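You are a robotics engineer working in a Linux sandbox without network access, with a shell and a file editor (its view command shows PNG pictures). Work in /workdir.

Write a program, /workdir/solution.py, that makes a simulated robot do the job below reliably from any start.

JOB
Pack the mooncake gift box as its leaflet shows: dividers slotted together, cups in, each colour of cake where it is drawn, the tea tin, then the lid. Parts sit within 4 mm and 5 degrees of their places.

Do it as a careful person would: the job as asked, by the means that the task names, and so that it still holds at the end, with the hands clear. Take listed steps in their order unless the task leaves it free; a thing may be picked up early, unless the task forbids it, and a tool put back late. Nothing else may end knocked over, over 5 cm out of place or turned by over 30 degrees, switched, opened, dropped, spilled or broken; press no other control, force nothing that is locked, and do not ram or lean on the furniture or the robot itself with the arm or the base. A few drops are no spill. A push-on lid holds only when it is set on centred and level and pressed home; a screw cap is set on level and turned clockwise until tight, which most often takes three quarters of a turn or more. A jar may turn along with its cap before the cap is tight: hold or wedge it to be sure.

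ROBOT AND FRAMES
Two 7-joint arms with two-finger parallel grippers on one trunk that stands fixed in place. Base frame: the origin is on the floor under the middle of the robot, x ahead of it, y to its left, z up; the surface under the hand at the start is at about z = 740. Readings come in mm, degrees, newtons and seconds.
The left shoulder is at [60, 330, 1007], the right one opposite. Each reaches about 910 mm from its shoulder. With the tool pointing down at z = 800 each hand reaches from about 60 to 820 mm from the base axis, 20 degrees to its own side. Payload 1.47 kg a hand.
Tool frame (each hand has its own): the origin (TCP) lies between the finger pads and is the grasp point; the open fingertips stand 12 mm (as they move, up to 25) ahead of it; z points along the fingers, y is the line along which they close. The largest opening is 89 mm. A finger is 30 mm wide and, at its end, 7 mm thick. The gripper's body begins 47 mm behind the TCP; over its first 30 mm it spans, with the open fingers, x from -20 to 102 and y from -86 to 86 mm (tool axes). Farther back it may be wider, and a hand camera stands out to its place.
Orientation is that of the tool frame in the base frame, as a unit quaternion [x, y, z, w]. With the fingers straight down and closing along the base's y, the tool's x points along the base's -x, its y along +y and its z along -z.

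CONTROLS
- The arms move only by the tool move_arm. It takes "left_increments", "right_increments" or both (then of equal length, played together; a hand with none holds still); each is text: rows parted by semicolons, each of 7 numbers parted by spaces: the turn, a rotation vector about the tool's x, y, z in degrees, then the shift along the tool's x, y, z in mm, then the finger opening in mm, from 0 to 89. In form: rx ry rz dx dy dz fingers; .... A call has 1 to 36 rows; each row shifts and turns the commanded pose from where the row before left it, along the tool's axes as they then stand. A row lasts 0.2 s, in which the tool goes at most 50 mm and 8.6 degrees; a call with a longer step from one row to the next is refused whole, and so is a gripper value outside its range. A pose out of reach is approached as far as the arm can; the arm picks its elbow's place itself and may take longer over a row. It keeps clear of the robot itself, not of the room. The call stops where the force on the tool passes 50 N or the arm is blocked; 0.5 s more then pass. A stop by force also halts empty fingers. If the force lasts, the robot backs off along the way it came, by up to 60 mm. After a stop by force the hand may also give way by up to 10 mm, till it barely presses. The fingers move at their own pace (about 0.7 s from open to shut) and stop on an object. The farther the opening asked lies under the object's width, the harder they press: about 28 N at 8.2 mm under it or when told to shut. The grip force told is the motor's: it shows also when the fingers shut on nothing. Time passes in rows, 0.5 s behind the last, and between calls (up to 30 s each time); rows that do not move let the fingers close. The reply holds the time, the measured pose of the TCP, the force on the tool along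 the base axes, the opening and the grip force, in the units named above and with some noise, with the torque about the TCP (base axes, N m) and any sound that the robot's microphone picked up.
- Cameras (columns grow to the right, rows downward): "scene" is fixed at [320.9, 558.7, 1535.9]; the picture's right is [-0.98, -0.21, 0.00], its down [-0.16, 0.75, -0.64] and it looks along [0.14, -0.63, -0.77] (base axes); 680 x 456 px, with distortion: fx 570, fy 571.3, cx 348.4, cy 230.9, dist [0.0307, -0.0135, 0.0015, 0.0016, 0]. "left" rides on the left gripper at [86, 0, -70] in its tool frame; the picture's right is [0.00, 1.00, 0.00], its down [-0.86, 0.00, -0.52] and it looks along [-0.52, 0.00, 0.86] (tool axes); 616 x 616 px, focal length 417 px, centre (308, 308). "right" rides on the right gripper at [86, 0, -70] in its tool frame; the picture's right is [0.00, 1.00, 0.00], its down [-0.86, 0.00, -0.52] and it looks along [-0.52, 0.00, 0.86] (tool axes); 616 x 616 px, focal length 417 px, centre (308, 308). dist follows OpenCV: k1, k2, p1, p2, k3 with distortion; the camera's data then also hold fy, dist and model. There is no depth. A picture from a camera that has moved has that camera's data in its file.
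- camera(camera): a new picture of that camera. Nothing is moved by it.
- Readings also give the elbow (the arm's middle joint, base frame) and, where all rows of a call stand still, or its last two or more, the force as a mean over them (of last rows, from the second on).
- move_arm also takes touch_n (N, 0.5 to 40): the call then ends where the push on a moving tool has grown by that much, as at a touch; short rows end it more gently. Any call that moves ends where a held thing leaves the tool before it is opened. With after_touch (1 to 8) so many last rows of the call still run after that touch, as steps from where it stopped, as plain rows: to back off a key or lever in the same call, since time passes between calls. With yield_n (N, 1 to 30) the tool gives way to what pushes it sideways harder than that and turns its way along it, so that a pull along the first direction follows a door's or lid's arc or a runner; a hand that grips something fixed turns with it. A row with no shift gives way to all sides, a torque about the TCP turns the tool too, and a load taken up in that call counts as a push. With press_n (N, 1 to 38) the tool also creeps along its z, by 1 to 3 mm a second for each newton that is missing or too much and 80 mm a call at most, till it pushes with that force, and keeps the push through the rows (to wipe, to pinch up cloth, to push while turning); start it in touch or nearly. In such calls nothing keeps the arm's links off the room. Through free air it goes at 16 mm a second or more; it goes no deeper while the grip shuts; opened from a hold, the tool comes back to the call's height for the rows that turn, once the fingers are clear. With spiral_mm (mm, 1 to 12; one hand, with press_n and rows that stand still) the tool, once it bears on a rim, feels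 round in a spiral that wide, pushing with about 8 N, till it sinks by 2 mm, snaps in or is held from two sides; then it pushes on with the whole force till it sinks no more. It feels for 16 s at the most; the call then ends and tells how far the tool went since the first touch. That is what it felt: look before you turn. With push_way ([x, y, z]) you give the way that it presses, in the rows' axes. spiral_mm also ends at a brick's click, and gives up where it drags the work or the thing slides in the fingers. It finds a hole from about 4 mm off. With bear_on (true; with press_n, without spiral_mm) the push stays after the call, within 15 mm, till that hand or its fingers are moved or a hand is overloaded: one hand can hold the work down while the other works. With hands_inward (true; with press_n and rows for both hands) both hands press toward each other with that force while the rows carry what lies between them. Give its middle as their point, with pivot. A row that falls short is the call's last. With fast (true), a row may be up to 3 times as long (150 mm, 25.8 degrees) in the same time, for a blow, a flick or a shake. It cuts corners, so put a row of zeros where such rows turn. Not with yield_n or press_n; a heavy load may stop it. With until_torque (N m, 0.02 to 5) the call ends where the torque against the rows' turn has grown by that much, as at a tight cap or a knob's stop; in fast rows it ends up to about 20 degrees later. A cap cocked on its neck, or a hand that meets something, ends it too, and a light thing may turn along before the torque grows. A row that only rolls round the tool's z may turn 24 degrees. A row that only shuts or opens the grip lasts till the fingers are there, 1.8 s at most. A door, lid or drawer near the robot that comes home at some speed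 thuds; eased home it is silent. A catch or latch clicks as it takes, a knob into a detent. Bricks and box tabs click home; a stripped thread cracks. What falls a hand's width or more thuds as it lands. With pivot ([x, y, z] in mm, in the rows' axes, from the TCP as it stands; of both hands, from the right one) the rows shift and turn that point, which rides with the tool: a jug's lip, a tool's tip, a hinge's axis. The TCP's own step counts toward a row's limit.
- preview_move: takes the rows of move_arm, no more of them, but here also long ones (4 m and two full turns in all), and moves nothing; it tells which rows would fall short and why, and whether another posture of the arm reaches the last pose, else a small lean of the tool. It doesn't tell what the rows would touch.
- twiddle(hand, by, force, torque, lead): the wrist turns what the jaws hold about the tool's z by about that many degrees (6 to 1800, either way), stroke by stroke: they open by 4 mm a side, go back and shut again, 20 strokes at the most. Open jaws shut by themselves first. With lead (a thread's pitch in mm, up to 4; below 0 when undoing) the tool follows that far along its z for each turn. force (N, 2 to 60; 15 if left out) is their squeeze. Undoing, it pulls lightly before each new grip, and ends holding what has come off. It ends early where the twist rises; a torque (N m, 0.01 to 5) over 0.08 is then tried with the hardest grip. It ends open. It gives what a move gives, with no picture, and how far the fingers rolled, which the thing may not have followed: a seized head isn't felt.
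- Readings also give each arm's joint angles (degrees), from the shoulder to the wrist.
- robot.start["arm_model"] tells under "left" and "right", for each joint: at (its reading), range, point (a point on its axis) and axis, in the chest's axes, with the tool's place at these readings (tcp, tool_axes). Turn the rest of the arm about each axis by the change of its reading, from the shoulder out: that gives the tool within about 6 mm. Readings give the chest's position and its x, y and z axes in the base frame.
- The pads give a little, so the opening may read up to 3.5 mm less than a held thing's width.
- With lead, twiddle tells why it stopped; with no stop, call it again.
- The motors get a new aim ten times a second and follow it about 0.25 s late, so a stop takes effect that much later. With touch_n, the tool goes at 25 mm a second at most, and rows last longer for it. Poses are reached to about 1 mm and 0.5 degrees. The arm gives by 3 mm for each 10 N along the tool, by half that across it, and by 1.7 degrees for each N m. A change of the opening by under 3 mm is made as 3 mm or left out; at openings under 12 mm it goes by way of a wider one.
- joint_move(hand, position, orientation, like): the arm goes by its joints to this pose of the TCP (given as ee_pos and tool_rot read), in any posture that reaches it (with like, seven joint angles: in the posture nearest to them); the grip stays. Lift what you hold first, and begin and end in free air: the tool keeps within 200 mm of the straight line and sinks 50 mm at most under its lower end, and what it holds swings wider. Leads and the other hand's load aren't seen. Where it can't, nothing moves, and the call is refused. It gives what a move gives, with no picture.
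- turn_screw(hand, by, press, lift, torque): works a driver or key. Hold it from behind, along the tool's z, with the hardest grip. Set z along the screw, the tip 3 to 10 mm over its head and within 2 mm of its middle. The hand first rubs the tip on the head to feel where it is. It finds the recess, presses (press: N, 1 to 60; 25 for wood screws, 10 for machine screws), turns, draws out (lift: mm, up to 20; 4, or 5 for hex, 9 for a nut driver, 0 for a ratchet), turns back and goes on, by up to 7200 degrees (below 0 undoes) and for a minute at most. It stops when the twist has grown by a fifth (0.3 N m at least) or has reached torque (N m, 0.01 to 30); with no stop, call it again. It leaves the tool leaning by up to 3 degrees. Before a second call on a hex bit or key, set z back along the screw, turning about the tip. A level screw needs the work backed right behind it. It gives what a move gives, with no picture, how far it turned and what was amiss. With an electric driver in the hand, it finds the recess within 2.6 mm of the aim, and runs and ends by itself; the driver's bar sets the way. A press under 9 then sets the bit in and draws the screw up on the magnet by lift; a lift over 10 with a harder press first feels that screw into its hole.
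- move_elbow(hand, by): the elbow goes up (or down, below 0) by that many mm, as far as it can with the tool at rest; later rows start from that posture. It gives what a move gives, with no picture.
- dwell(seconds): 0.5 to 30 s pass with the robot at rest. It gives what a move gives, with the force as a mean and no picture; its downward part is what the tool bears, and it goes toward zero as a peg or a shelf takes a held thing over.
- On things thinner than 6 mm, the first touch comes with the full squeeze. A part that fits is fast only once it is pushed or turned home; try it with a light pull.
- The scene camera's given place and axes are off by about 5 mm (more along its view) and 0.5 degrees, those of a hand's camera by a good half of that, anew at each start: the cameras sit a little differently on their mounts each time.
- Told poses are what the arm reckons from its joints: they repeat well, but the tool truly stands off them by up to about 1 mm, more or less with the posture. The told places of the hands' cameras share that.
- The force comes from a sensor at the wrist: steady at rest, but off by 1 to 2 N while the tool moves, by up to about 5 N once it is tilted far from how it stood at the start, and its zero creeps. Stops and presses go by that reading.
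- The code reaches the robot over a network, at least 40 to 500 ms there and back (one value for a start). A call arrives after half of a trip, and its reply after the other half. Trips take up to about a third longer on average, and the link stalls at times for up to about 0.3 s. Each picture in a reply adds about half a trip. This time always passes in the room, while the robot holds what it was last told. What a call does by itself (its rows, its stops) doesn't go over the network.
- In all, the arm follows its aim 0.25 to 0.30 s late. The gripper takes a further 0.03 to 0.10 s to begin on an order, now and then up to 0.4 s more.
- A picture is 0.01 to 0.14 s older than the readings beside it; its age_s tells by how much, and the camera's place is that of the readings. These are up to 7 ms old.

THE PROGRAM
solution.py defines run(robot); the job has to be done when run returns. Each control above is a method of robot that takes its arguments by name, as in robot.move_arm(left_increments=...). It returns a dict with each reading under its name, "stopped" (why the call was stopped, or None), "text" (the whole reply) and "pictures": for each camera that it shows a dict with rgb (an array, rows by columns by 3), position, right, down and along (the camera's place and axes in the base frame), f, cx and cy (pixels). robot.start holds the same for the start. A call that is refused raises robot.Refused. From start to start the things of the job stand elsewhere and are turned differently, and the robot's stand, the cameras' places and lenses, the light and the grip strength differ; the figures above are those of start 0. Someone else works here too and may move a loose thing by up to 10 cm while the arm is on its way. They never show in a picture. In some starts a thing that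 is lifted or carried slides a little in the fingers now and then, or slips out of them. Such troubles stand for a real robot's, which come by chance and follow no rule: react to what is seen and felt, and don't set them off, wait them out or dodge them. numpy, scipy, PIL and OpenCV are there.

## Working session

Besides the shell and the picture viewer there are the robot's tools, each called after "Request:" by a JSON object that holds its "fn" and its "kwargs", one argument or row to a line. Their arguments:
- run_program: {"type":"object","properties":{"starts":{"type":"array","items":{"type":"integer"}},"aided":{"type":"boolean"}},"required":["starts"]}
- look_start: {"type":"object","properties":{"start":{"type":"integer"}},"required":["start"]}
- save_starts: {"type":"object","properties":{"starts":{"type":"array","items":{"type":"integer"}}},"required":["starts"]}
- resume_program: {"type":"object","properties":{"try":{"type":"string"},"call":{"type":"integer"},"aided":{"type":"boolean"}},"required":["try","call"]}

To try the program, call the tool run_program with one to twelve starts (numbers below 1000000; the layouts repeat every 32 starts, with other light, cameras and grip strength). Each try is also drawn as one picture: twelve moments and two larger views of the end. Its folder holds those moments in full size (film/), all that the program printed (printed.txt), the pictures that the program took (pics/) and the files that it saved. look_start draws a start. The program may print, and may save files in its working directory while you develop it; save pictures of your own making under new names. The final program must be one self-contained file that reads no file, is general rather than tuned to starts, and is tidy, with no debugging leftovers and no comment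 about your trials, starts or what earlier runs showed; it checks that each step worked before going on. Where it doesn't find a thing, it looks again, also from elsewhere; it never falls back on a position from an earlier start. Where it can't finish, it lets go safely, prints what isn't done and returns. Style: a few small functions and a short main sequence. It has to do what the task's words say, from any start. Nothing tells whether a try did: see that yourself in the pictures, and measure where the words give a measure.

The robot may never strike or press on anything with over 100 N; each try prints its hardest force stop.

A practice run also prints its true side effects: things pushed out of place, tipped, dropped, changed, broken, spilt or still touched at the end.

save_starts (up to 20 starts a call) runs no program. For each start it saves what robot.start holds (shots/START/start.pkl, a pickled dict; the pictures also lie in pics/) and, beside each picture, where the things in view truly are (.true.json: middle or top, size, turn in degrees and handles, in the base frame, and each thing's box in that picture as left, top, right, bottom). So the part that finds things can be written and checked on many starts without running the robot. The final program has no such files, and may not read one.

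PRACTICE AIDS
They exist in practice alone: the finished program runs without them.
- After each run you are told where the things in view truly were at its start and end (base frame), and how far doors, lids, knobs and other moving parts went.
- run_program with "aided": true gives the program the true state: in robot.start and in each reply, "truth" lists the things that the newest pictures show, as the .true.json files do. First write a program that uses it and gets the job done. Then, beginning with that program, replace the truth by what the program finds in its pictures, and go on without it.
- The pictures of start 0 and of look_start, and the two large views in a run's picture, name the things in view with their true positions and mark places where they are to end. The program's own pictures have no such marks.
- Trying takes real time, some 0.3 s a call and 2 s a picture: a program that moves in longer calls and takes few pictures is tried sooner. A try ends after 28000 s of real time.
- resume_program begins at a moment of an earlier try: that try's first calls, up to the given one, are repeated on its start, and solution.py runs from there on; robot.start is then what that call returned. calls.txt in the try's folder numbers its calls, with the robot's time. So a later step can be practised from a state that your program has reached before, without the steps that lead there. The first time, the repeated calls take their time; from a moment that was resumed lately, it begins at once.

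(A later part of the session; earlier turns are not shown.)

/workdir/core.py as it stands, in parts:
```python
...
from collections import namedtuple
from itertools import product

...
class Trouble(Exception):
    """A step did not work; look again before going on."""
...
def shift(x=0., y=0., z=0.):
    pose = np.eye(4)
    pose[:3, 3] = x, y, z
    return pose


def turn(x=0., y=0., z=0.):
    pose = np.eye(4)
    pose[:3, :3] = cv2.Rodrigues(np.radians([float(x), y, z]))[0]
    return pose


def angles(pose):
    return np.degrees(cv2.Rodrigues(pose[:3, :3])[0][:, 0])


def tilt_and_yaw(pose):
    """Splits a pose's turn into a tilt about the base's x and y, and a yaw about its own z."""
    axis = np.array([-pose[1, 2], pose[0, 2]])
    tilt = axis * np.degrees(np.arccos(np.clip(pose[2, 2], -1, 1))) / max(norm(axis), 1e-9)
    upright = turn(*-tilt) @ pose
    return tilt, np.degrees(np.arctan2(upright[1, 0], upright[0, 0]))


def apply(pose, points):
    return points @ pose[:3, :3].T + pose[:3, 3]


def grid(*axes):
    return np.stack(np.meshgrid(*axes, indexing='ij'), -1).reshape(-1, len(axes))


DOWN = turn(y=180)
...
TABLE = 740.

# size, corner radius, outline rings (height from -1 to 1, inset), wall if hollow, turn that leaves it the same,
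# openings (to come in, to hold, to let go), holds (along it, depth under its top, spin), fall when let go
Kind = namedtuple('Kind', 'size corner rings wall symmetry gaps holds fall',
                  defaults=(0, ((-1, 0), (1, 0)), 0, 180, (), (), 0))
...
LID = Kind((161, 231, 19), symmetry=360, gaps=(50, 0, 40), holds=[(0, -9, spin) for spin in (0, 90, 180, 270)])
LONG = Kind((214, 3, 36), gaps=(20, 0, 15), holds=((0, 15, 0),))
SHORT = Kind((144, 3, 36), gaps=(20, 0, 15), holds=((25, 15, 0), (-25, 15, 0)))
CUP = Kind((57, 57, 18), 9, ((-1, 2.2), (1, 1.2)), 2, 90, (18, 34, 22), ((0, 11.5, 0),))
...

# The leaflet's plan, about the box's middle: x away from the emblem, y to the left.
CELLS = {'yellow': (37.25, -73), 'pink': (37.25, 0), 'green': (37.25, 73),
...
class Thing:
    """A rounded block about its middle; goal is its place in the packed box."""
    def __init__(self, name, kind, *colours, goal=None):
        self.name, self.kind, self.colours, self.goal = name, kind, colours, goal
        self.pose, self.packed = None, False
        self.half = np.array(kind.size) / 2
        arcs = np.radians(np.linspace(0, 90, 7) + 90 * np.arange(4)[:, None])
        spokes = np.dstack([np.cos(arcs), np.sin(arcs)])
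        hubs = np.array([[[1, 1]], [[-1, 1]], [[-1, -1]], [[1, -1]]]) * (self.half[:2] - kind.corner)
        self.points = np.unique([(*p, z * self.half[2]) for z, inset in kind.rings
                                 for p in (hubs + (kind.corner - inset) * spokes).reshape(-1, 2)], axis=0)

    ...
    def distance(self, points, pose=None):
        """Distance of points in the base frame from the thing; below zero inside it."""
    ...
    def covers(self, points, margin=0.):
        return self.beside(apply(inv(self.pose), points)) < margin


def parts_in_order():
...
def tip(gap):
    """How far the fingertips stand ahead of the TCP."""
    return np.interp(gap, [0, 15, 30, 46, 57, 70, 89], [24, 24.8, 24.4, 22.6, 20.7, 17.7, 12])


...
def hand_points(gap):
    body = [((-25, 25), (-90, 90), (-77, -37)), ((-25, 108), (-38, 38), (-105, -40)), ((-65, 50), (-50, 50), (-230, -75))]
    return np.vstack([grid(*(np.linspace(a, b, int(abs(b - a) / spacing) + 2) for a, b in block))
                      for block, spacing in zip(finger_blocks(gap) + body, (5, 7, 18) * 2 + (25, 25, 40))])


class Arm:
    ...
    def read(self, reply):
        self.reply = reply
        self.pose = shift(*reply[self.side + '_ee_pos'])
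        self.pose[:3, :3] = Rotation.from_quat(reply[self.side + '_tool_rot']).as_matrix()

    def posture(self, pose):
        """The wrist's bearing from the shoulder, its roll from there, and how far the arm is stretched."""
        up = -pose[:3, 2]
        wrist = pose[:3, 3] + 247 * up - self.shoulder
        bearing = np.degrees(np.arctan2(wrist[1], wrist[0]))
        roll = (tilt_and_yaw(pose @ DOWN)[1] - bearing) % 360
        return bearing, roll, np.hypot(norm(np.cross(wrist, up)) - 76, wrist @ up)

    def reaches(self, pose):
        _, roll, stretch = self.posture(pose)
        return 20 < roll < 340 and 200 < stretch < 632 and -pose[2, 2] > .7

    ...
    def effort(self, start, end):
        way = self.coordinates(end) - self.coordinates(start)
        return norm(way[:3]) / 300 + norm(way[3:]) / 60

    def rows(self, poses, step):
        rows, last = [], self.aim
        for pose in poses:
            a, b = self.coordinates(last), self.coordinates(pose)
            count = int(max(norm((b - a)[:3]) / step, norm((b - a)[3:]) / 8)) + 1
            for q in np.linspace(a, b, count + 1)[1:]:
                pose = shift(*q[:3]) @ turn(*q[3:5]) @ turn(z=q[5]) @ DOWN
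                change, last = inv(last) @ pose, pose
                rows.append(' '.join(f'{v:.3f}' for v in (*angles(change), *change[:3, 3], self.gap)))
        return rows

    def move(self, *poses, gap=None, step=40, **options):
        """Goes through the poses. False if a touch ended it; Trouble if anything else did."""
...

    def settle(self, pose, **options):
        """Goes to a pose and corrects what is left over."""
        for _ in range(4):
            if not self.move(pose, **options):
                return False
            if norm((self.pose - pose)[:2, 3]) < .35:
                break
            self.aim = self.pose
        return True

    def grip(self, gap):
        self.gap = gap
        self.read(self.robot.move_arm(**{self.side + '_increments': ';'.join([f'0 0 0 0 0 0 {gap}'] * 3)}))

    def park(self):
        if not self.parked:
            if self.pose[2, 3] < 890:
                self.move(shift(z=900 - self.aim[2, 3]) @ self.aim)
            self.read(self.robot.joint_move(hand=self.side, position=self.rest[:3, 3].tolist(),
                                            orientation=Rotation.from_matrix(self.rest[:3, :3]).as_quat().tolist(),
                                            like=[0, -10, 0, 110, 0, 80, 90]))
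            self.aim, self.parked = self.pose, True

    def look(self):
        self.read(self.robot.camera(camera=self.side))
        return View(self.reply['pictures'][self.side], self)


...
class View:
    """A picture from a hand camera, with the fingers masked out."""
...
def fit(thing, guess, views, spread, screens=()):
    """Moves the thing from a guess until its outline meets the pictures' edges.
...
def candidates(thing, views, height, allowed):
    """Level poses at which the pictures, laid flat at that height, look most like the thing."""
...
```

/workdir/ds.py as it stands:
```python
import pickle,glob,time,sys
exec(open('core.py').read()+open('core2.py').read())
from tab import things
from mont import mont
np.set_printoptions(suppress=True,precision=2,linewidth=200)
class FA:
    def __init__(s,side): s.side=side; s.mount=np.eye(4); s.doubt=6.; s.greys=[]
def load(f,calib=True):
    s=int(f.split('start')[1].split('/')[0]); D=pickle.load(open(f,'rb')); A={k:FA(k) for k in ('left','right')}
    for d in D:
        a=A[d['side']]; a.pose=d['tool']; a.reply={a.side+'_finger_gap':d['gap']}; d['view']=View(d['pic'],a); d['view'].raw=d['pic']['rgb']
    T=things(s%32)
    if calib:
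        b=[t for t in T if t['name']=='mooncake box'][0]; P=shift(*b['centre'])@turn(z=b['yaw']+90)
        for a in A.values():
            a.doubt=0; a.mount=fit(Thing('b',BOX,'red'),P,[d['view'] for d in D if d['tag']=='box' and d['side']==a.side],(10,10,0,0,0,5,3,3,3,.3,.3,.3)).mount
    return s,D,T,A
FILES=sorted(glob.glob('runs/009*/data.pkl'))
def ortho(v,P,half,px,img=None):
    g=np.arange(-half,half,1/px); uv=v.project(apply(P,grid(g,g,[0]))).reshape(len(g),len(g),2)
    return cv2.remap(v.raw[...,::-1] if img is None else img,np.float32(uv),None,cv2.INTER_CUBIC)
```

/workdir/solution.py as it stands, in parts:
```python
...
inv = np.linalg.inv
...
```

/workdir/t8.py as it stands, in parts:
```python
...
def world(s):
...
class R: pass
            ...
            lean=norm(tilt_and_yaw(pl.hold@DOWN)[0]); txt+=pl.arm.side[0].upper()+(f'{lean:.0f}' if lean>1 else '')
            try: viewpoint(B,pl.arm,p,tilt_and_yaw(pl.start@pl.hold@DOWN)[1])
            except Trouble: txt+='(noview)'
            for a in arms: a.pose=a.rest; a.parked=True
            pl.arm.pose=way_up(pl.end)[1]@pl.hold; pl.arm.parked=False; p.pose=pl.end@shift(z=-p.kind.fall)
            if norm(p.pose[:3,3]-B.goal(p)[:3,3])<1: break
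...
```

View /workdir/pics/a.png

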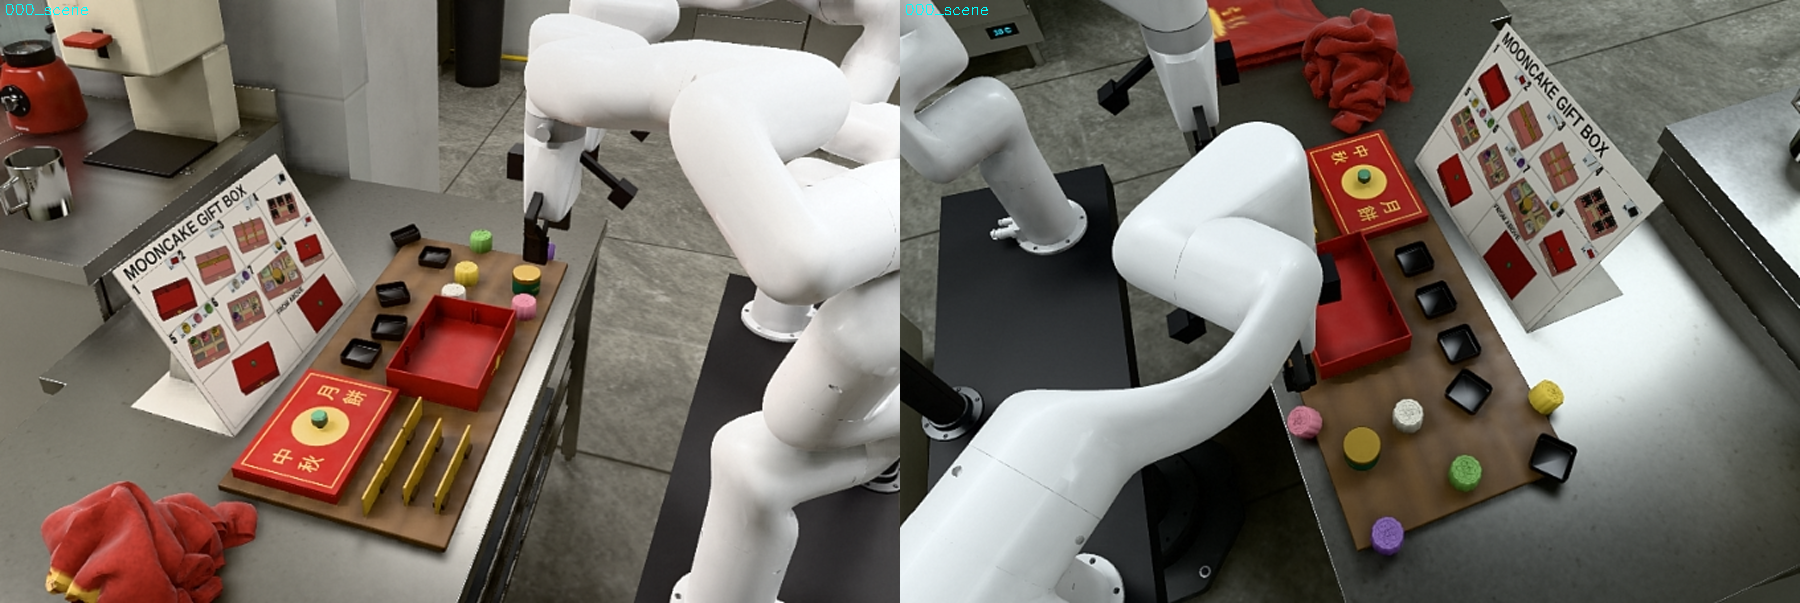

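```bash
cd /workdir && python3 - <<'E'
s=open('core.py').read()
def rep(a,b):
    global s
    assert a in s,a
    s=s.replace(a,b)
rep("holds=((0, 15, 0),))\nSHORT","holds=((-20, 15, 0),))\nSHORT")
rep("holds=((25, 15, 0), (-25, 15, 0)))","holds=((-25, 15, 0),))")
rep("norm((b - a)[3:]) / 8)) + 1","norm((b - a)[3:]) / 7)) + 1")
rep("""    def settle(self, pose, **options):""",'''    def travel(self, pose, **options):
        """Goes to a pose by a way that leads over the things on the table."""
        ends = [shift(z=max(0, TABLE + 105 + norm(tilt_and_yaw(p @ DOWN)[0]) - p[2, 3])) @ p for p in (self.aim, pose)]
        self.move(*ends, pose, **options)

    def settle(self, pose, **options):''')
rep("""            if self.pose[2, 3] < 890:
                self.move(shift(z=900 - self.aim[2, 3]) @ self.aim)
""","""            if self.pose[2, 3] < TABLE + 180:
                self.move(shift(z=TABLE + 190 - self.aim[2, 3]) @ self.aim)
""")
open('core.py','w').write(s)
E
cat > core2.py <<'E'


class Bench:
    """What is known of the things on the table."""

    def __init__(self):
        self.board, self.box = Thing('board', BOARD, 'wood'), Thing('box', BOX, 'red')
        self.parts = parts_in_order()

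    def others(self, thing=None):
        things = [] if thing in (self.board, self.box) else [self.box] + self.parts
        return [t for t in things if t is not thing and t.pose is not None]

    def goal(self, part):
        return self.box.pose @ part.goal

    def in_place(self, part, tolerance):
        miss, symmetry = inv(self.goal(part)) @ part.pose, part.kind.symmetry
        tilt, yaw = tilt_and_yaw(miss)
        twist = min(yaw % symmetry, -yaw % symmetry) * (symmetry >= 90)
        return max(norm(miss[:3, 3]), norm(tilt) - 1, twist - 1) < tolerance

    def rest_height(self, thing, point):
        """Height of the thing's middle if it stands level at this point."""
        if thing.goal is not None and self.box.covers(point):
            return self.goal(thing)[2, 3]
        on_board = thing is not self.board and self.board.covers(point, 15)
        return TABLE + on_board * BOARD.size[2] + thing.half[2]

    def best_fit(self, thing, guess, views):
        """Fits the thing as standing level and, for a part, as leaning or raised; level is preferred."""
        point, spin = guess[:3, 3], 20 * (thing.kind.symmetry >= 90)
        screens = [t for t in self.others(thing) if t.kind in (BOX, LONG, SHORT) and t.distance(point) < 60]
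        level = shift(*point[:2], self.rest_height(thing, point)) @ turn(z=tilt_and_yaw(guess)[1])
        slides = (0, -13, 13, -26, 26) if thing.kind in (LONG, SHORT) and not self.box.covers(point) else (0,)
        best = max((fit(thing, level @ shift(x), views, (10, 10, 0, 0, 0, spin), screens) for x in slides),
                   key=lambda f: f.score)
        if thing.goal is None:
            return best
        leans = ((25, 0), (-25, 0), (0, 25), (0, -25)) if thing.small else ()
        loose = max((fit(thing, start, views, (10, 10, 10, 12, 12, spin), screens)
                     for start in [guess] + [level @ turn(*lean) for lean in leans]), key=lambda f: f.score)
        return loose if loose.score > 1.2 * best.score else best

    def put(self, thing, pose):
        thing.pose = pose @ turn(z=180) if thing.kind in (BOX, LID) and pose[0, 0] < 0 else pose
        for part in self.parts:
            if part.packed:
                part.pose = self.goal(part)

    def track(self, thing, views):
        """Measures a thing anew near where it is thought to be; True if it is there."""
        found = self.best_fit(thing, thing.pose, views)
        there = found.score > .4 and (found.newest > .25 or len(views) > 2)
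        if there:
            self.put(thing, found.pose)
        return there

    def search(self, thing, views):
        """Seeks a thing all over the board and beside it; its pose is None if it isn't found."""
        def allowed(points):
            taken = [t.covers(points, 12) for t in self.others(thing) if not (thing.small and (t is self.box or t.packed))]
            return thing is self.board or self.board.covers(points, 110) & ~np.any(taken, axis=0)
        height = TABLE + thing.half[2] + BOARD.size[2] * (thing is not self.board)
        fits = [self.best_fit(thing, guess, views) for guess in islice(candidates(thing, views, height, allowed), 4)]
        fits = [f for f in fits if f.score > .35 and all(t.distance(f.pose[:3, 3]) > 0 for t in self.others(thing))]
        thing.pose = None
        if fits:
            self.put(thing, max(fits, key=lambda f: f.score).pose)

    def update(self, things, views):
        """Confirms the things that are where they were, and seeks the others."""
        lost = [t for t in things if t.pose is None or not self.track(t, views)]
        for thing in lost:
            thing.pose = None
        for thing in lost:
            self.search(thing, views)

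    def clearance(self, points, part=None, back=240):
        """How near a hand's points come to the things, the table, and the leaflet that leans behind the box."""
        x, y, z = apply(inv(self.box.pose), points).T
        room = min(points[:, 2].min() - TABLE, np.maximum(back + .7 * (z + 36) - x, -310 - y).min())
        low = points[points[:, 2] < TABLE + 110]
        for thing in self.others(part):
            near = low[norm(low - thing.pose[:3, 3], axis=1) < norm(thing.half) + 10]
            room = min(room, thing.distance(near).min(initial=10))
        return room

    def free_spots(self, part):
        """Level poses on the board with room around them, nearest first."""
        points = apply(self.board.pose, grid(np.arange(-135, 136, 45), np.arange(-315, 46, 45), [6 + part.half[2]]))
        points = points[~np.any([t.covers(points, 55) for t in self.others(part)], axis=0)]
        return [shift(*p) for p in sorted(points, key=lambda p: norm(p - part.pose[:3, 3]))]


# ---------------------------------------------------------------- planning

Plan = namedtuple('Plan', 'cost arm gap hold start end')


def way_up(pose, hold):
    """The tool's poses as it lifts a part: along the part's own axis, then straight up."""
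    clear = pose @ shift(z=22) @ hold
    return clear, shift(z=55) @ clear


def holds(part, lean):
    """Poses of the tool in the part's frame; a leaning fingertip's corner stays above the part's base."""
    for (along, depth, spin), sign in product(part.kind.holds, {np.sign(lean), -np.sign(lean)}):
        depth = min(depth, part.kind.size[2] - 5 - 15 * np.sin(np.radians(lean)))
        yield depth, (turn(z=spin) @ shift(along, 0, part.half[2] - depth) @ turn(y=sign * lean) @ DOWN
                      @ shift(z=-tip(part.kind.gaps[1])))


def stances(bench, arms, part, pose, hold, gap, margin):
    """The turns of a part's pose at which an arm can come down with this hold, and the room it has."""
    points, back = hand_points(gap), max(240, (inv(bench.box.pose) @ pose)[0, 3] + 30)
    for spin in np.arange(0, 360, part.kind.symmetry):
        turned = pose @ turn(z=spin)
        way = turned @ hold, turned @ shift(z=10) @ hold, *way_up(turned, hold)
        able = [arm for arm in arms if all(map(arm.reaches, way))]
        if able:
            room = bench.clearance(np.vstack([apply(stop, points) for stop in way]), part, back)
            if room > margin:
                yield from ((arm, turned, min(room - margin, 4)) for arm in able)


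def plan_move(bench, arms, part, start, end):
    """The best way for one arm to take a part from start to end, leaning as little as it can; or None."""
    come_in, _, let_go = part.kind.gaps
    gap, margin = (let_go, -1) if bench.box.covers(start[:3, 3]) else (come_in, 2)
    for lean in (0, 7, 15, 22, 30, 38, 45):
        plans = []
        for depth, hold in holds(part, lean):
            ends = list(stances(bench, arms, part, end @ shift(z=part.kind.fall), hold, let_go, .5))
            starts = stances(bench, arms, part, start, hold, gap, margin) if ends else ()
            for arm, a, room in starts:
                cost = arm.effort(arm.pose, a @ hold) + 2 * arm.parked - room - depth / 5
                plans += [Plan(cost + arm.effort(a @ hold, b @ hold) / 2 - 3 * room, arm, gap, hold, a, b)
                          for other, b, room in ends if other is arm]
        if plans:
            return min(plans, key=lambda plan: plan.cost)


def plan_step(bench, arms, part):
    """A move to the part's place or, if no one hold serves both ends, to a spot where it is taken anew."""
    goal = bench.goal(part)
    plan = plan_move(bench, arms, part, part.pose, goal)
    for spot in bench.free_spots(part) if part.small and not plan else ():
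        plan = plan_move(bench, arms, part, spot, goal) and plan_move(bench, arms, part, part.pose, spot)
        if plan:
            break
    if not plan:
        raise Trouble(f'no hand can get at the {part.name}')
    return plan


def viewpoint(bench, arm, thing, near):
    """A pose, turned much like the one named near, from which the arm's camera looks down on all of the thing."""
    offset = shift(-55, -45, -125) if thing.small else shift(65, -50, -200)
    over = shift(*thing.pose[:3, 3]) @ turn(z=tilt_and_yaw(near @ DOWN)[1])
    for away, lean in sorted(product(range(-180, 180, 20), (0, 15, -15, 30, -30)), key=lambda c: abs(c[0]) + 3 * abs(c[1])):
        pose = over @ turn(z=away) @ turn(y=lean) @ DOWN @ offset
        if arm.reaches(pose) and bench.clearance(apply(pose, hand_points(89))) > 9:
            return pose
    raise Trouble(f'the {thing.name} is out of reach')
E
cat > core3.py <<'E'


# ---------------------------------------------------------------- the job

NUDGES = ((0, 0), (1.3, 0), (-1.3, 0), (0, 1.6), (0, -1.6), (2.6, 0), (-2.6, 0),
          (1.6, 1.8), (-1.6, -1.8), (1.6, -1.8), (-1.6, 1.8))


class Packer:
    def __init__(self, robot):
        self.arms, self.bench = [Arm(robot, 'left'), Arm(robot, 'right')], Bench()

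    def views(self, arm, poses):
        """Pictures from these poses, with the other arm out of the way."""
        self.arms[arm is self.arms[0]].park()
        views = []
        for pose in poses:
            arm.travel(pose, gap=89)
            views.append(arm.look())
        return views

    def survey(self, attempt):
        """Looks the table over, at each attempt from other places, and finds what isn't packed yet."""
        bench, views = self.bench, []
        x, z = ((580, 350), (510, 380), (620, 290))[attempt % 3]
        for arm, ys in zip(self.arms, ((200, 430), (-250, -480))):
            arm.park()
            views += self.views(arm, [shift(x, y, TABLE + z) @ turn(z=-90 * arm.sign) @ DOWN for y in ys])
        for thing in (bench.board, bench.box) if bench.board.pose is None else (bench.box,):
            bench.update([thing], views)
            if thing.pose is None:
                raise Trouble(f'the {thing.name} was not found')
        for arm in self.arms[::-1]:
            if arm.doubt:
                self.calibrate(arm)
        bench.update([p for p in bench.parts[-1:] + bench.parts[:-1] if not p.packed], views)

    def calibrate(self, arm):
        """Finds how the camera sits on its mount, from three looks at the box."""
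        box = self.bench.box
        poses = [viewpoint(self.bench, arm, box, box.pose @ turn(z=180 + a * arm.sign) @ DOWN) for a in (90, 0, -90)]
        found = fit(box, box.pose, self.views(arm, poses), (10, 10, 0, 0, 0, 5, 3, 3, 3, .3, .3, .3))
        if found.score < .5:
            raise Trouble('the box is not where it was')
        box.pose, arm.mount, arm.doubt = found.pose, found.mount, 0

    def measure(self, arm, thing, poses):
        if not self.bench.track(thing, self.views(arm, poses)):
            raise Trouble(f'the {thing.name} is not where it was thought to be')

    def approach(self, part):
        """Measures a part from close by until the hand stands above it as the plan asks."""
        plan = plan_step(self.bench, self.arms, part)
        for _ in range(3):
            arm, above = plan.arm, way_up(plan.start, plan.hold)[1]
            self.measure(arm, part, [viewpoint(self.bench, arm, part, above), above])
            plan = plan_step(self.bench, self.arms, part)
            if plan.arm is arm and arm.effort(above, way_up(plan.start, plan.hold)[1]) < .3:
                return plan
        raise Trouble(f'found no steady way to take the {part.name}')

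    def come_down(self, part, plan):
        arm, (clear, above) = plan.arm, way_up(plan.start, plan.hold)
        arm.travel(above, gap=plan.gap)
        if not (arm.move(clear, plan.start @ plan.hold, step=5, touch_n=4) and arm.settle(plan.start @ plan.hold)):
            arm.move(clear, above)
            raise Trouble(f'the hand met something on its way to the {part.name}')

    def holding(self, arm, part):
        """As far as the readings tell; they don't show a cup, which is held from inside."""
        return part.kind is CUP or arm.reply[arm.side + '_grasp_force'] > 1.2 < arm.reply[arm.side + '_finger_gap']

    def line_up(self, part, plan):
        """Looks how the part sits in the fingers and where the box is now; gives the tool's last pose."""
        arm, box = plan.arm, self.bench.box
        view, end = arm.look(), plan.end
        held = fit(part, arm.pose @ inv(plan.hold), [view], part.kind.play)
        if held.score < .3:
            raise Trouble(f'the {part.name} is not in the hand as it should be')
        if box.covers(end[:3, 3]) and part.kind is not LID:
            in_box = inv(box.pose) @ end
            if not self.bench.track(box, [view]):
                raise Trouble('the box is not where it was')
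            end = box.pose @ in_box
        return end, inv(held.pose) @ arm.pose

    def lower(self, arm, part, end, hold):
        """Lowers a part by feel; a long one that catches on an edge is tried a little to the side."""
        entry = shift(z=self.bench.box.pose[2, 3] + 30 + part.half[2] - end[2, 3])
        for nudge in NUDGES[:1 if part.small else None]:
            down = end @ shift(*nudge) @ hold
            arm.settle(entry @ down, step=10)
            if arm.move(down, step=2.5, touch_n=3) or arm.pose[2, 3] < down[2, 3] + 7:
                return
        raise Trouble(f'the {part.name} does not go down')

    def carry(self, part, plan):
        """Moves a part; if that goes wrong while it is held, it is put back."""
        arm, (_, shut, let_go) = plan.arm, part.kind.gaps
        arm.grip(shut)
        try:
            if not self.holding(arm, part):
                raise Trouble(f'the fingers missed the {part.name}')
            arm.move(*way_up(plan.start, plan.hold), step=10)
            arm.travel(way_up(plan.end, plan.hold)[1], step=25)
            end, hold = self.line_up(part, plan)
            self.lower(arm, part, end, hold)
            part.pose = end
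        except Trouble as trouble:
            if self.holding(arm, part) and 'left the tool' not in str(trouble):
                arm.travel(way_up(plan.start, plan.hold)[1], step=25)
                arm.move(way_up(plan.start, plan.hold)[0], plan.start @ plan.hold, step=2.5, touch_n=3)
            raise
        finally:
            arm.grip(let_go)
            arm.move(*way_up(arm.aim @ inv(plan.hold), plan.hold), step=15)

    def transfer(self, part):
        """One move of a part, and a look at where it ended."""
        plan = self.approach(part)
        self.come_down(part, plan)
        self.carry(part, plan)
        arm = plan.arm
        self.measure(arm, part, [arm.aim, viewpoint(self.bench, arm, part, arm.aim)])

    def pack(self, part):
        """Works on a part until it is seen in its place; after any trouble the table is looked over anew."""
        unsure = part.pose is None
        for attempt in range(8):
            try:
                if unsure:
                    self.survey(attempt)
                if part.pose is None:
                    raise Trouble(f'the {part.name} was not found')
                if not self.bench.in_place(part, 2.5):
                    self.transfer(part)
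                part.packed, unsure = self.bench.in_place(part, 2.5 if attempt < 2 else 4), False
            except Trouble as trouble:
                print(f'{part.name}: {trouble}')
                unsure = True
            if part.packed:
                part.pose = self.bench.goal(part)
                break
        return part.packed


def run(robot):
    packer = Packer(robot)
    if not all(packer.pack(part) for part in packer.bench.parts):
        print('Not done:', ', '.join(part.name for part in packer.bench.parts if not part.packed))
    for arm in packer.arms:
        arm.park()
E
python3 - <<'E'
s=open('/workdir/core.py').read()
def rep(a,b):
    global s
    assert a in s,a
    s=s.replace(a,b)
rep("from itertools import product","from itertools import islice, product")
rep("        self.half = np.array(kind.size) / 2\n","        self.half, self.small = np.array(kind.size) / 2, max(kind.size) < 100\n")
i=s.index("# size, corner radius"); j=s.index("# The leaflet's plan")
s=s[:i]+'''Kind = namedtuple('Kind', [
    'size',
    'corner',    # radius of the footprint's corners
    'rings',     # of the outline: height from -1 to 1, inset
    'wall',      # thickness, if it is hollow
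    'symmetry',  # the turn that leaves it the same
    'gaps',      # finger openings: to come in, to hold, to let go
    'holds',     # of the fingertips: along the part, depth under its top, spin
    'play',      # how far it may shift and turn in the fingers, about its own axes
    'fall',      # height from which it is let go
], defaults=(0, ((-1, 0), (1, 0)), 0, 180, (), (), (5, .5, 4, 1, 5, 0), 0))
BOARD = Kind((340, 740, 12))
BOX = Kind((152, 222, 48), wall=3)
LID = Kind((161, 231, 19), symmetry=360, gaps=(50, 0, 40), holds=[(0, -9, spin) for spin in (0, 90, 180, 270)],
           play=(2, 2, 1, 1, 1, 3))
LONG = Kind((214, 3, 36), gaps=(20, 0, 15), holds=((-20, 15, 0),), play=(4, .3, .5, .2, .5, .3))
SHORT = LONG._replace(size=(144, 3, 36), holds=((-25, 15, 0),))
CUP = Kind((57, 57, 18), 9, ((-1, 2.2), (1, 1.2)), 2, 90, (18, 34, 22), ((0, 11.5, 0),), (5, 1, 3, 2, 4, 3))
CAKE = Kind((46, 46, 31), 23, ((-1, .5), (.62, .1), (1, 2.5)), 0, 22.5, (62, 41, 50), ((0, 19, 0), (0, 13.5, 0)), fall=.5)
TIN = Kind((53.2, 53.2, 41), 26.6, ((-1, 1.3), (.5, 0), (1, 0)), 0, 22.5, (70, 50, 59), ((0, 18, 0), (0, 7, 0)), fall=3.5)

'''+s[j:]
open('/workdir/core.py','w').write(s)
s=open('/workdir/t8.py').read()
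rep("way_up(pl.end)[1]@pl.hold","way_up(pl.end,pl.hold)[1]")
rep("tilt_and_yaw(pl.start@pl.hold@DOWN)[1])","pl.start@pl.hold)")
open('/workdir/t8.py','w').write(s)
E
cat > tail.py <<'E'


# ================================================================ development logging (not part of the final file)
import pickle, sys, time, traceback
np.set_printoptions(suppress=True, precision=1, linewidth=220)
LOG, REC, STATE = open('log.txt', 'w'), [], dict(truth=[], t=0, pics=0, calls=0)
NAMES = {BOX.size: 'mooncake box', LID.size: 'mooncake box lid', LONG.size: 'long divider', SHORT.size: 'short divider',
         CUP.size: 'cake cup', CAKE.size: 'mooncake', TIN.size: 'tea tin'}


def log(*a):
    LOG.write(f"[{STATE['calls']} p{STATE['pics'] + 2} {STATE['t']:.0f}s] " + ' '.join(map(str, a)) + '\n')
    LOG.flush()


def versus(thing, pose):
    tilt, yaw = tilt_and_yaw(pose)
    text = f'{pose[:3, 3]} tilt {norm(tilt):.0f}'
    same = [t for t in STATE['truth'] if t['name'] == NAMES.get(thing.kind.size)]
    if same:
        p = (pose @ shift(z=12.5 * (thing.kind is LID)))[:3, 3]
        t = min(same, key=lambda t: norm(p - t['centre']))
        text += f" ERR {p - t['centre']} truetilt {t['tilt']}" + (f" dyaw {(yaw - t['yaw'] + 45) % 90 - 45:.1f}" if thing.kind.symmetry >= 90 else '')
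    return text


class Spy:
    def __init__(self, robot):
        self.robot, self.start, self.Refused = robot, robot.start, robot.Refused
        self.keep('start', {}, robot.start)

    def keep(self, name, args, r):
        REC.append((name, args, {**r, 'pictures': {c: {k: v for k, v in p.items() if k != 'rgb'} for c, p in r.get('pictures', {}).items()}}))

    def __getattr__(self, name):
        def call(**args):
            STATE['calls'] += 1
            r = getattr(self.robot, name)(**args)
            STATE['t'] = r['t']
            self.keep(name, args, r)
            if name == 'camera':
                STATE['pics'] += 1
                STATE['truth'] = r.get('truth') or []
            if r['stopped']:
                side = 'left' if 'left_increments' in args else 'right'
                log('   stop:', r['stopped'], r[side + '_ee_pos'], r[side + '_contact_force'])
            return r
        return call


def wrap(owner, name, after):
    old = getattr(owner, name) if owner else globals()[name]

    def new(*a, **k):
        r = old(*a, **k)
        after(r, *a, **k)
        return r
    setattr(owner, name, new) if owner else globals().__setitem__(name, new)


def fitted(r, thing, guess, views, spread, screens=()):
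    if spread is thing.kind.play:
        d = inv(guess) @ r.pose
        log(f'  held {thing.name} {r.score:.2f} moved', d[:3, 3], angles(d), versus(thing, r.pose), '| guess', versus(thing, guess))
    if len(spread) == 12:
        log(f'  calib {r.score:.2f}', r.mount[:3, 3], angles(r.mount), versus(thing, r.pose))


def noted(self, *a):
    Exception.__init__(self, *a)
    log('TROUBLE', *a)


Trouble.__init__ = noted
wrap(None, 'fit', fitted)
wrap(Bench, 'best_fit', lambda r, *a: STATE.update(fit=r))
wrap(Bench, 'track', lambda r, b, t, v: log(f"  track {t.name} {r} {STATE['fit'].score:.2f}/{STATE['fit'].newest:.2f}", versus(t, STATE['fit'].pose),
                                            *(['togoal', (inv(b.goal(t)) @ t.pose)[:3, 3]] if t.goal is not None and b.box.covers(t.pose[:3, 3]) else [])))
wrap(Bench, 'search', lambda r, b, t, v: log(f'  search {t.name}', 'NOT FOUND' if t.pose is None else t.pose[:3, 3], '' if t.pose is None else f'{norm(tilt_and_yaw(t.pose)[0]):.0f}'))
wrap(Packer, 'approach', lambda p, s, t: log(f'PLAN {t.name} {p.arm.side} lean {norm(tilt_and_yaw(p.hold @ DOWN)[0]):.0f}', np.array(p.arm.posture(p.start @ p.hold)), np.array(p.arm.posture(p.end @ p.hold)), 'to', p.end[:3, 3]))
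wrap(Arm, 'grip', lambda r, a, g: log(f'  grip {g}:', a.reply[a.side + '_finger_gap'], a.reply[a.side + '_grasp_force'], a.pose[:3, 3], a.reply[a.side + '_contact_force'], a.reply[a.side + '_joint angles']))
wrap(Packer, 'pack', lambda r, s, t: log('PACKED' if r else 'GAVE UP', t.name))
real_run = run


def run(robot):
    t0 = time.process_time()
    try:
        real_run(Spy(robot))
    except BaseException:
        log(traceback.format_exc())
        print(traceback.format_exc()[-600:])
    finally:
        log('END cpu', time.process_time() - t0)
        pickle.dump(REC, open('rec.pkl', 'wb'))
E
cat > mk.sh <<'E'
cd /workdir; cat core.py core2.py core3.py > final.py; cat final.py tail.py > solution.py; python3 -m py_compile solution.py && wc -l final.py
E
sh mk.sh; (python3 t8.py 0 16 > o1.txt &  python3 t8.py 16 32 > o2.txt; wait); cat o1.txt o2.txt | grep -E "FAIL|>|noview|\?"
```

```text
715 final.py
3 L L L | R R R R15 R | R R L15>R R R | R L 2
5 L L L | FAIL[ 224. -352.  -15.][ 803. -311.  761.]18.0 L R R7 R7 | R R R R R | R L 1
7 L L L | R R R R L | R R R L R45>R | R L 2
31 L L L | L L L R R | R R38>R R R R | R L 2
```

```bash
cd /workdir && cat > t9.py <<'E'
from t8 import *
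s,c=5,(803,-311)
r=R(); r.start=pickle.load(open(f'shots/{s}/start.pkl','rb')); arms=[Arm(r,'left'),Arm(r,'right')]
B=world(s); p=min(B.parts,key=lambda p:norm(p.pose[:2,3]-c))
for q in B.parts[:3]: q.pose=B.goal(q); q.packed=True
print([apply(inv(B.box.pose),x[:3,3]).round() for x in B.free_spots(p)])
print([(q.name[:6],apply(inv(B.box.pose),q.pose[:3,3]).round()[:2]) for q in B.parts[3:]])
for lean in (38,45):
  for d,h in holds(p,lean):
    print(lean,len(list(stances(B,arms,p,p.pose,h,18,2))),[len(list(stances(B,arms,p,x,h,22,.5))) for x in B.free_spots(p)])
E
python3 t9.py
```

```text
[]
[('cup fo', array([ 224., -352.])), ('cup fo', array([150.,  44.])), ('cup fo', array([ 137., -289.])), ('cup fo', array([133., -40.])), ('cup fo', array([ 168., -139.])), ('yellow', array([  55., -242.])), ('pink c', array([ -63., -380.])), ('green ', array([  64., -369.])), ('white ', array([  54., -160.])), ('purple', array([ -78., -168.])), ('tea ti', array([ -63., -244.])), ('lid', array([132., 233.]))]
38 0 []
38 0 []
45 1 []
45 1 []
```

Request:
{"fn": "run_program", "kwargs": {
  "starts": [0,1,2,11],
  "aided": true
}}

```text
start 0: the program ran to its end; ended at 14 s after 4 calls; force stops 0; side effects: none; picture: runs/010_start0/film.png
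truly, at the start (base frame, mm): long divider middle [491.0, 171.0, 770.0], turned -90.0 degrees; short divider middle [401.0, 170.0, 770.0], turned -90.0 degrees; short divider middle [446.0, 170.0, 770.0], turned -90.0 degrees; cake cup middle [658.0, -20.0, 761.0], turned -88.0 degrees; mooncake middle [468.0, -248.0, 767.0], turned 80.0 degrees; cake cup middle [685.0, -125.0, 761.0], turned 90.0 degrees; mooncake middle [365.0, -252.0, 765.0], turned -161.0 degrees; cake cup middle [656.0, -214.0, 761.0], turned 37.0 degrees; mooncake middle [560.0, -333.0, 767.0], turned -158.0 degrees; cake cup middle [388.0, -363.0, 761.0], turned 70.0 degrees; mooncake middle [389.0, -466.0, 762.0], turned 56.0 degrees; cake cup middle [588.0, -430.0, 761.0], turned 180.0 degrees; mooncake middle [548.0, -244.0, 767.0], turned -33.0 degrees; tea tin middle [709.0, -413.0, 772.0], turned 94.0 degrees; mooncake box lid middle [616.0, 157.0, 774.0], turned -90.0 degrees; mooncake box middle [488.0, -79.0, 776.0], turned -90.0 degrees
truly, at the end (base frame, mm): long divider middle [491.0, 171.0, 770.0], turned -90.0 degrees; short divider middle [401.0, 170.0, 770.0], turned -90.0 degrees; short divider middle [446.0, 170.0, 770.0], turned -90.0 degrees; cake cup middle [658.0, -20.0, 761.0], turned -88.0 degrees; mooncake middle [468.0, -248.0, 767.0], turned 80.0 degrees; cake cup middle [685.0, -125.0, 761.0], turned 90.0 degrees; mooncake middle [365.0, -252.0, 765.0], turned -161.0 degrees; cake cup middle [656.0, -214.0, 761.0], turned 37.0 degrees; mooncake middle [560.0, -333.0, 767.0], turned -158.0 degrees; cake cup middle [388.0, -363.0, 761.0], turned 70.0 degrees; mooncake middle [389.0, -466.0, 762.0], turned 56.0 degrees; cake cup middle [588.0, -430.0,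 761.0], turned 180.0 degrees; mooncake middle [548.0, -244.0, 767.0], turned -33.0 degrees; tea tin middle [709.0, -413.0, 772.0], turned 94.0 degrees; mooncake box lid middle [616.0, 157.0, 774.0], turned -90.0 degrees; staff t-shirt middle [705.0, 455.0, 784.0], its own corners (two of the hem, then the upper outer ends) [[611.0, 445.0, 744.0], [716.0, 474.0, 742.0], [626.0, 325.0, 752.0], [635.0, 514.0, 741.0]], the middle of its top edge [816.0, 423.0, 745.0], 12% lying open
~~~~~~~~~^^^^^^^^^
  File "solution.py", line 591, in survey
    views += self.views(arm, [shift(x, y, TABLE + z) @ turn(z=-90 * arm.sign) @ DOWN for y in ys])
             ~~~~~~~~~~^^^^^^^^^^^^^^^^^^^^^^^^^^^^^^^^^^^^^^^^^^^^^^^^^^^^^^^^^^^^^^^^^^^^^^^^^^^
  File "solution.py", line 582, in views
    views.append(arm.look())
                 ~~~~~~~~^^
  File "solution.py", line 249, in look
    self.read(self.robot.camera(camera=self.side))
              ~~~~~~~~~~~~~~~~~^^^^^^^^^^^^^^^^^^
  File "solution.py", line 754, in call
    STATE['t'] = r['t']
                 ~^^^^^
KeyError: 't'

start 1: the program ran to its end; ended at 14 s after 4 calls; force stops 0; side effects: none; picture: runs/010_start1/film.png
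truly, at the start (base frame, mm): long divider middle [550.0, 258.0, 770.0], turned -90.0 degrees; short divider middle [460.0, 259.0, 770.0], turned -90.0 degrees; short divider middle [505.0, 258.0, 770.0], turned -90.0 degrees; cake cup middle [693.0, 52.0, 761.0], turned -90.0 degrees; mooncake middle [570.0, -349.0, 767.0], turned 83.0 degrees; cake cup middle [725.0, -93.0, 761.0], turned 170.0 degrees; mooncake middle [571.0, -193.0, 767.0], turned 162.0 degrees; cake cup middle [763.0, -374.0, 758.0], turned 80.0 degrees; mooncake middle [765.0, -282.0, 767.0], turned 82.0 degrees; cake cup middle [652.0, -215.0, 761.0], turned 127.0 degrees; mooncake middle [467.0, -316.0, 767.0], turned -34.0 degrees; cake cup middle [656.0, -330.0, 761.0], turned -99.0 degrees; mooncake middle [431.0, -33.0, 767.0], turned -178.0 degrees; tea tin middle [481.0, -236.0, 772.0], turned -90.0 degrees; mooncake box lid middle [675.0, 242.0, 774.0], turned -90.0 degrees; mooncake box middle [543.0, 8.0, 776.0], turned -90.0 degrees
truly, at the end (base frame, mm): long divider middle [550.0, 258.0, 770.0], turned -90.0 degrees; short divider middle [460.0, 259.0, 770.0], turned -90.0 degrees; short divider middle [505.0, 258.0, 770.0], turned -90.0 degrees; cake cup middle [693.0, 52.0, 761.0], turned -90.0 degrees; mooncake middle [570.0, -349.0, 767.0], turned 83.0 degrees; cake cup middle [725.0, -93.0, 761.0], turned 170.0 degrees; mooncake middle [571.0, -193.0, 767.0], turned 162.0 degrees; cake cup middle [763.0, -374.0, 758.0], turned 80.0 degrees; mooncake middle [765.0, -282.0, 767.0], turned 82.0 degrees; cake cup middle [652.0, -215.0, 761.0], turned 127.0 degrees; mooncake middle [467.0, -316.0, 767.0], turned -34.0 degrees; cake cup middle [656.0, -330.0, 761.0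], turned -99.0 degrees; mooncake middle [431.0, -33.0, 767.0], turned -178.0 degrees; tea tin middle [481.0, -236.0, 772.0], turned -90.0 degrees; mooncake box lid middle [675.0, 242.0, 774.0], turned -90.0 degrees; mooncake box middle [543.0, 8.0, 776.0], turned -90.0 degrees
~~~~~~~~~^^^^^^^^^
  File "solution.py", line 591, in survey
    views += self.views(arm, [shift(x, y, TABLE + z) @ turn(z=-90 * arm.sign) @ DOWN for y in ys])
             ~~~~~~~~~~^^^^^^^^^^^^^^^^^^^^^^^^^^^^^^^^^^^^^^^^^^^^^^^^^^^^^^^^^^^^^^^^^^^^^^^^^^^
  File "solution.py", line 582, in views
    views.append(arm.look())
                 ~~~~~~~~^^
  File "solution.py", line 249, in look
    self.read(self.robot.camera(camera=self.side))
              ~~~~~~~~~~~~~~~~~^^^^^^^^^^^^^^^^^^
  File "solution.py", line 754, in call
    STATE['t'] = r['t']
                 ~^^^^^
KeyError: 't'

start 2: the program ran to its end; ended at 13 s after 4 calls; force stops 0; side effects: none; picture: runs/010_start2/film.png
truly, at the start (base frame, mm): long divider middle [542.0, 150.0, 770.0], turned -90.0 degrees; short divider middle [452.0, 150.0, 770.0], turned -90.0 degrees; short divider middle [497.0, 150.0, 770.0], turned -90.0 degrees; cake cup middle [722.0, -55.0, 761.0], turned 18.0 degrees; mooncake middle [572.0, -433.0, 767.0], turned 77.0 degrees; cake cup middle [666.0, -153.0, 761.0], turned -78.0 degrees; mooncake middle [574.0, -250.0, 767.0], turned 95.0 degrees; cake cup middle [688.0, -235.0, 761.0], turned -90.0 degrees; mooncake middle [562.0, -361.0, 767.0], turned 62.0 degrees; cake cup middle [682.0, -344.0, 761.0], turned -117.0 degrees; mooncake middle [409.0, -450.0, 763.0], turned -148.0 degrees; cake cup middle [658.0, -447.0, 761.0], turned 140.0 degrees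; mooncake middle [762.0, -355.0, 767.0], turned -92.0 degrees; tea tin middle [478.0, -345.0, 772.0], turned -90.0 degrees; mooncake box lid middle [667.0, 135.0, 774.0], turned -90.0 degrees; mooncake box middle [538.0, -100.0, 776.0], turned -90.0 degrees
truly, at the end (base frame, mm): long divider middle [542.0, 150.0, 770.0], turned -90.0 degrees; short divider middle [452.0, 150.0, 770.0], turned -90.0 degrees; short divider middle [497.0, 150.0, 770.0], turned -90.0 degrees; cake cup middle [722.0, -55.0, 761.0], turned 18.0 degrees; mooncake middle [572.0, -433.0, 767.0], turned 77.0 degrees; cake cup middle [666.0, -153.0, 761.0], turned -78.0 degrees; mooncake middle [574.0, -250.0, 767.0], turned 95.0 degrees; cake cup middle [688.0, -235.0, 761.0], turned -90.0 degrees; mooncake middle [562.0, -361.0, 767.0], turned 62.0 degrees; cake cup middle [682.0, -344.0, 761.0], turned -117.0 degrees; mooncake middle [409.0, -450.0, 763.0], turned -148.0 degrees; cake cup middle [658.0, -447.0, 761.0], turned 140.0 degrees; mooncake middle [762.0, -355.0, 767.0], turned -92.0 degrees; tea tin middle [478.0, -345.0, 772.0], turned -90.0 degrees; mooncake box lid middle [667.0, 135.0, 774.0], turned -90.0 degrees; staff t-shirt middle [759.0, 433.0, 784.0], its own corners (two of the hem, then the upper outer ends) [[665.0, 424.0, 744.0], [770.0, 452.0, 742.0], [679.0, 303.0, 752.0], [689.0, 493.0, 741.0]], the middle of its top edge [870.0, 400.0, 745.0], 12% lying open
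~~~~~~~~~^^^^^^^^^
  File "solution.py", line 591, in survey
    views += self.views(arm, [shift(x, y, TABLE + z) @ turn(z=-90 * arm.sign) @ DOWN for y in ys])
             ~~~~~~~~~~^^^^^^^^^^^^^^^^^^^^^^^^^^^^^^^^^^^^^^^^^^^^^^^^^^^^^^^^^^^^^^^^^^^^^^^^^^^
  File "solution.py", line 582, in views
    views.append(arm.look())
                 ~~~~~~~~^^
  File "solution.py", line 249, in look
    self.read(self.robot.camera(camera=self.side))
              ~~~~~~~~~~~~~~~~~^^^^^^^^^^^^^^^^^^
  File "solution.py", line 754, in call
    STATE['t'] = r['t']
                 ~^^^^^
KeyError: 't'

start 11: the program ran to its end; ended at 11 s after 4 calls; force stops 0; side effects: none; picture: runs/010_start11/film.png
truly, at the start (base frame, mm): long divider middle [617.0, 91.0, 770.0], turned -95.0 degrees; short divider middle [528.0, 99.0, 770.0], turned -95.0 degrees; short divider middle [572.0, 95.0, 770.0], turned -95.0 degrees; cake cup middle [769.0, -120.0, 761.0], turned 62.0 degrees; mooncake middle [616.0, -502.0, 767.0], turned 61.0 degrees; cake cup middle [734.0, -217.0, 761.0], turned -95.0 degrees; mooncake middle [446.0, -314.0, 763.0], turned 126.0 degrees; cake cup middle [706.0, -548.0, 759.0], turned -11.0 degrees; mooncake middle [489.0, -518.0, 767.0], turned -115.0 degrees; cake cup middle [734.0, -324.0, 761.0], turned 39.0 degrees; mooncake middle [452.0, -230.0, 763.0], turned -16.0 degrees; cake cup middle [763.0, -476.0, 761.0], turned 87.0 degrees; mooncake middle [631.0, -328.0, 767.0], turned -90.0 degrees; tea tin middle [467.0, -434.0, 772.0], turned 12.0 degrees; mooncake box lid middle [740.0, 64.0, 774.0], turned -95.0 degrees; mooncake box middle [589.0, -158.0, 776.0], turned -95.0 degrees
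truly, at the end (base frame, mm): long divider middle [617.0, 91.0, 770.0], turned -95.0 degrees; short divider middle [528.0, 99.0, 770.0], turned -95.0 degrees; short divider middle [572.0, 95.0, 770.0], turned -95.0 degrees; cake cup middle [769.0, -120.0, 761.0], turned 62.0 degrees; mooncake middle [616.0, -502.0, 767.0], turned 61.0 degrees; cake cup middle [734.0, -217.0, 761.0], turned -95.0 degrees; mooncake middle [446.0, -314.0, 763.0], turned 126.0 degrees; cake cup middle [706.0, -548.0, 759.0], turned -11.0 degrees; mooncake middle [489.0, -518.0, 767.0], turned -115.0 degrees; cake cup middle [734.0, -324.0, 761.0], turned 39.0 degrees; mooncake middle [452.0, -230.0, 763.0], turned -16.0 degrees; cake cup middle [763.0, -476.0, 761.0], turned 87.0 degrees; mooncake middle [631.0, -328.0, 767.0], turned -90.0 degrees; tea tin middle [467.0, -434.0, 772.0], turned 12.0 degrees; mooncake box lid middle [740.0, 64.0, 774.0], turned -95.0 degrees; mooncake box middle [589.0, -158.0, 776.0], turned -95.0 degrees
~~~~~~~~~^^^^^^^^^
  File "solution.py", line 591, in survey
    views += self.views(arm, [shift(x, y, TABLE + z) @ turn(z=-90 * arm.sign) @ DOWN for y in ys])
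             ~~~~~~~~~~^^^^^^^^^^^^^^^^^^^^^^^^^^^^^^^^^^^^^^^^^^^^^^^^^^^^^^^^^^^^^^^^^^^^^^^^^^^
  File "solution.py", line 582, in views
    views.append(arm.look())
                 ~~~~~~~~^^
  File "solution.py", line 249, in look
    self.read(self.robot.camera(camera=self.side))
              ~~~~~~~~~~~~~~~~~^^^^^^^^^^^^^^^^^^
  File "solution.py", line 754, in call
    STATE['t'] = r['t']
                 ~^^^^^
KeyError: 't'
```

```bash
cd /workdir && python3 - <<'E'
def edit(f,*pairs):
    s=open(f).read()
    for a,b in zip(pairs[::2],pairs[1::2]):
        assert s.count(a)==1,(s.count(a),a)
        s=s.replace(a,b)
    open(f,'w').write(s)
open('ed.py','w').write('''def edit(f,*pairs):
    s=open(f).read()
    for a,b in zip(pairs[::2],pairs[1::2]):
        assert s.count(a)==1,(s.count(a),a)
        s=s.replace(a,b)
    open(f,'w').write(s)
''')
edit('core.py',"""        self.read(self.robot.camera(camera=self.side))
        return View(self.reply['pictures'][self.side], self)""","""        return View(self.robot.camera(camera=self.side)['pictures'][self.side], self)""")
edit('tail.py',"STATE['t'] = r['t']","STATE['t'] = r.get('t', STATE['t'])","if r['stopped']:","if r.get('stopped'):")
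edit('core2.py',"np.arange(-135, 136, 45), np.arange(-315, 46, 45)","np.arange(-135, 136, 27), np.arange(-330, 91, 28)","t.covers(points, 55)","t.covers(points, 44)")
E
sh mk.sh; python3 t8.py 5 6
```

```text
714 final.py
5 L L L | R45>R7 L R R7 R7 | R R R R R | R L 1
```

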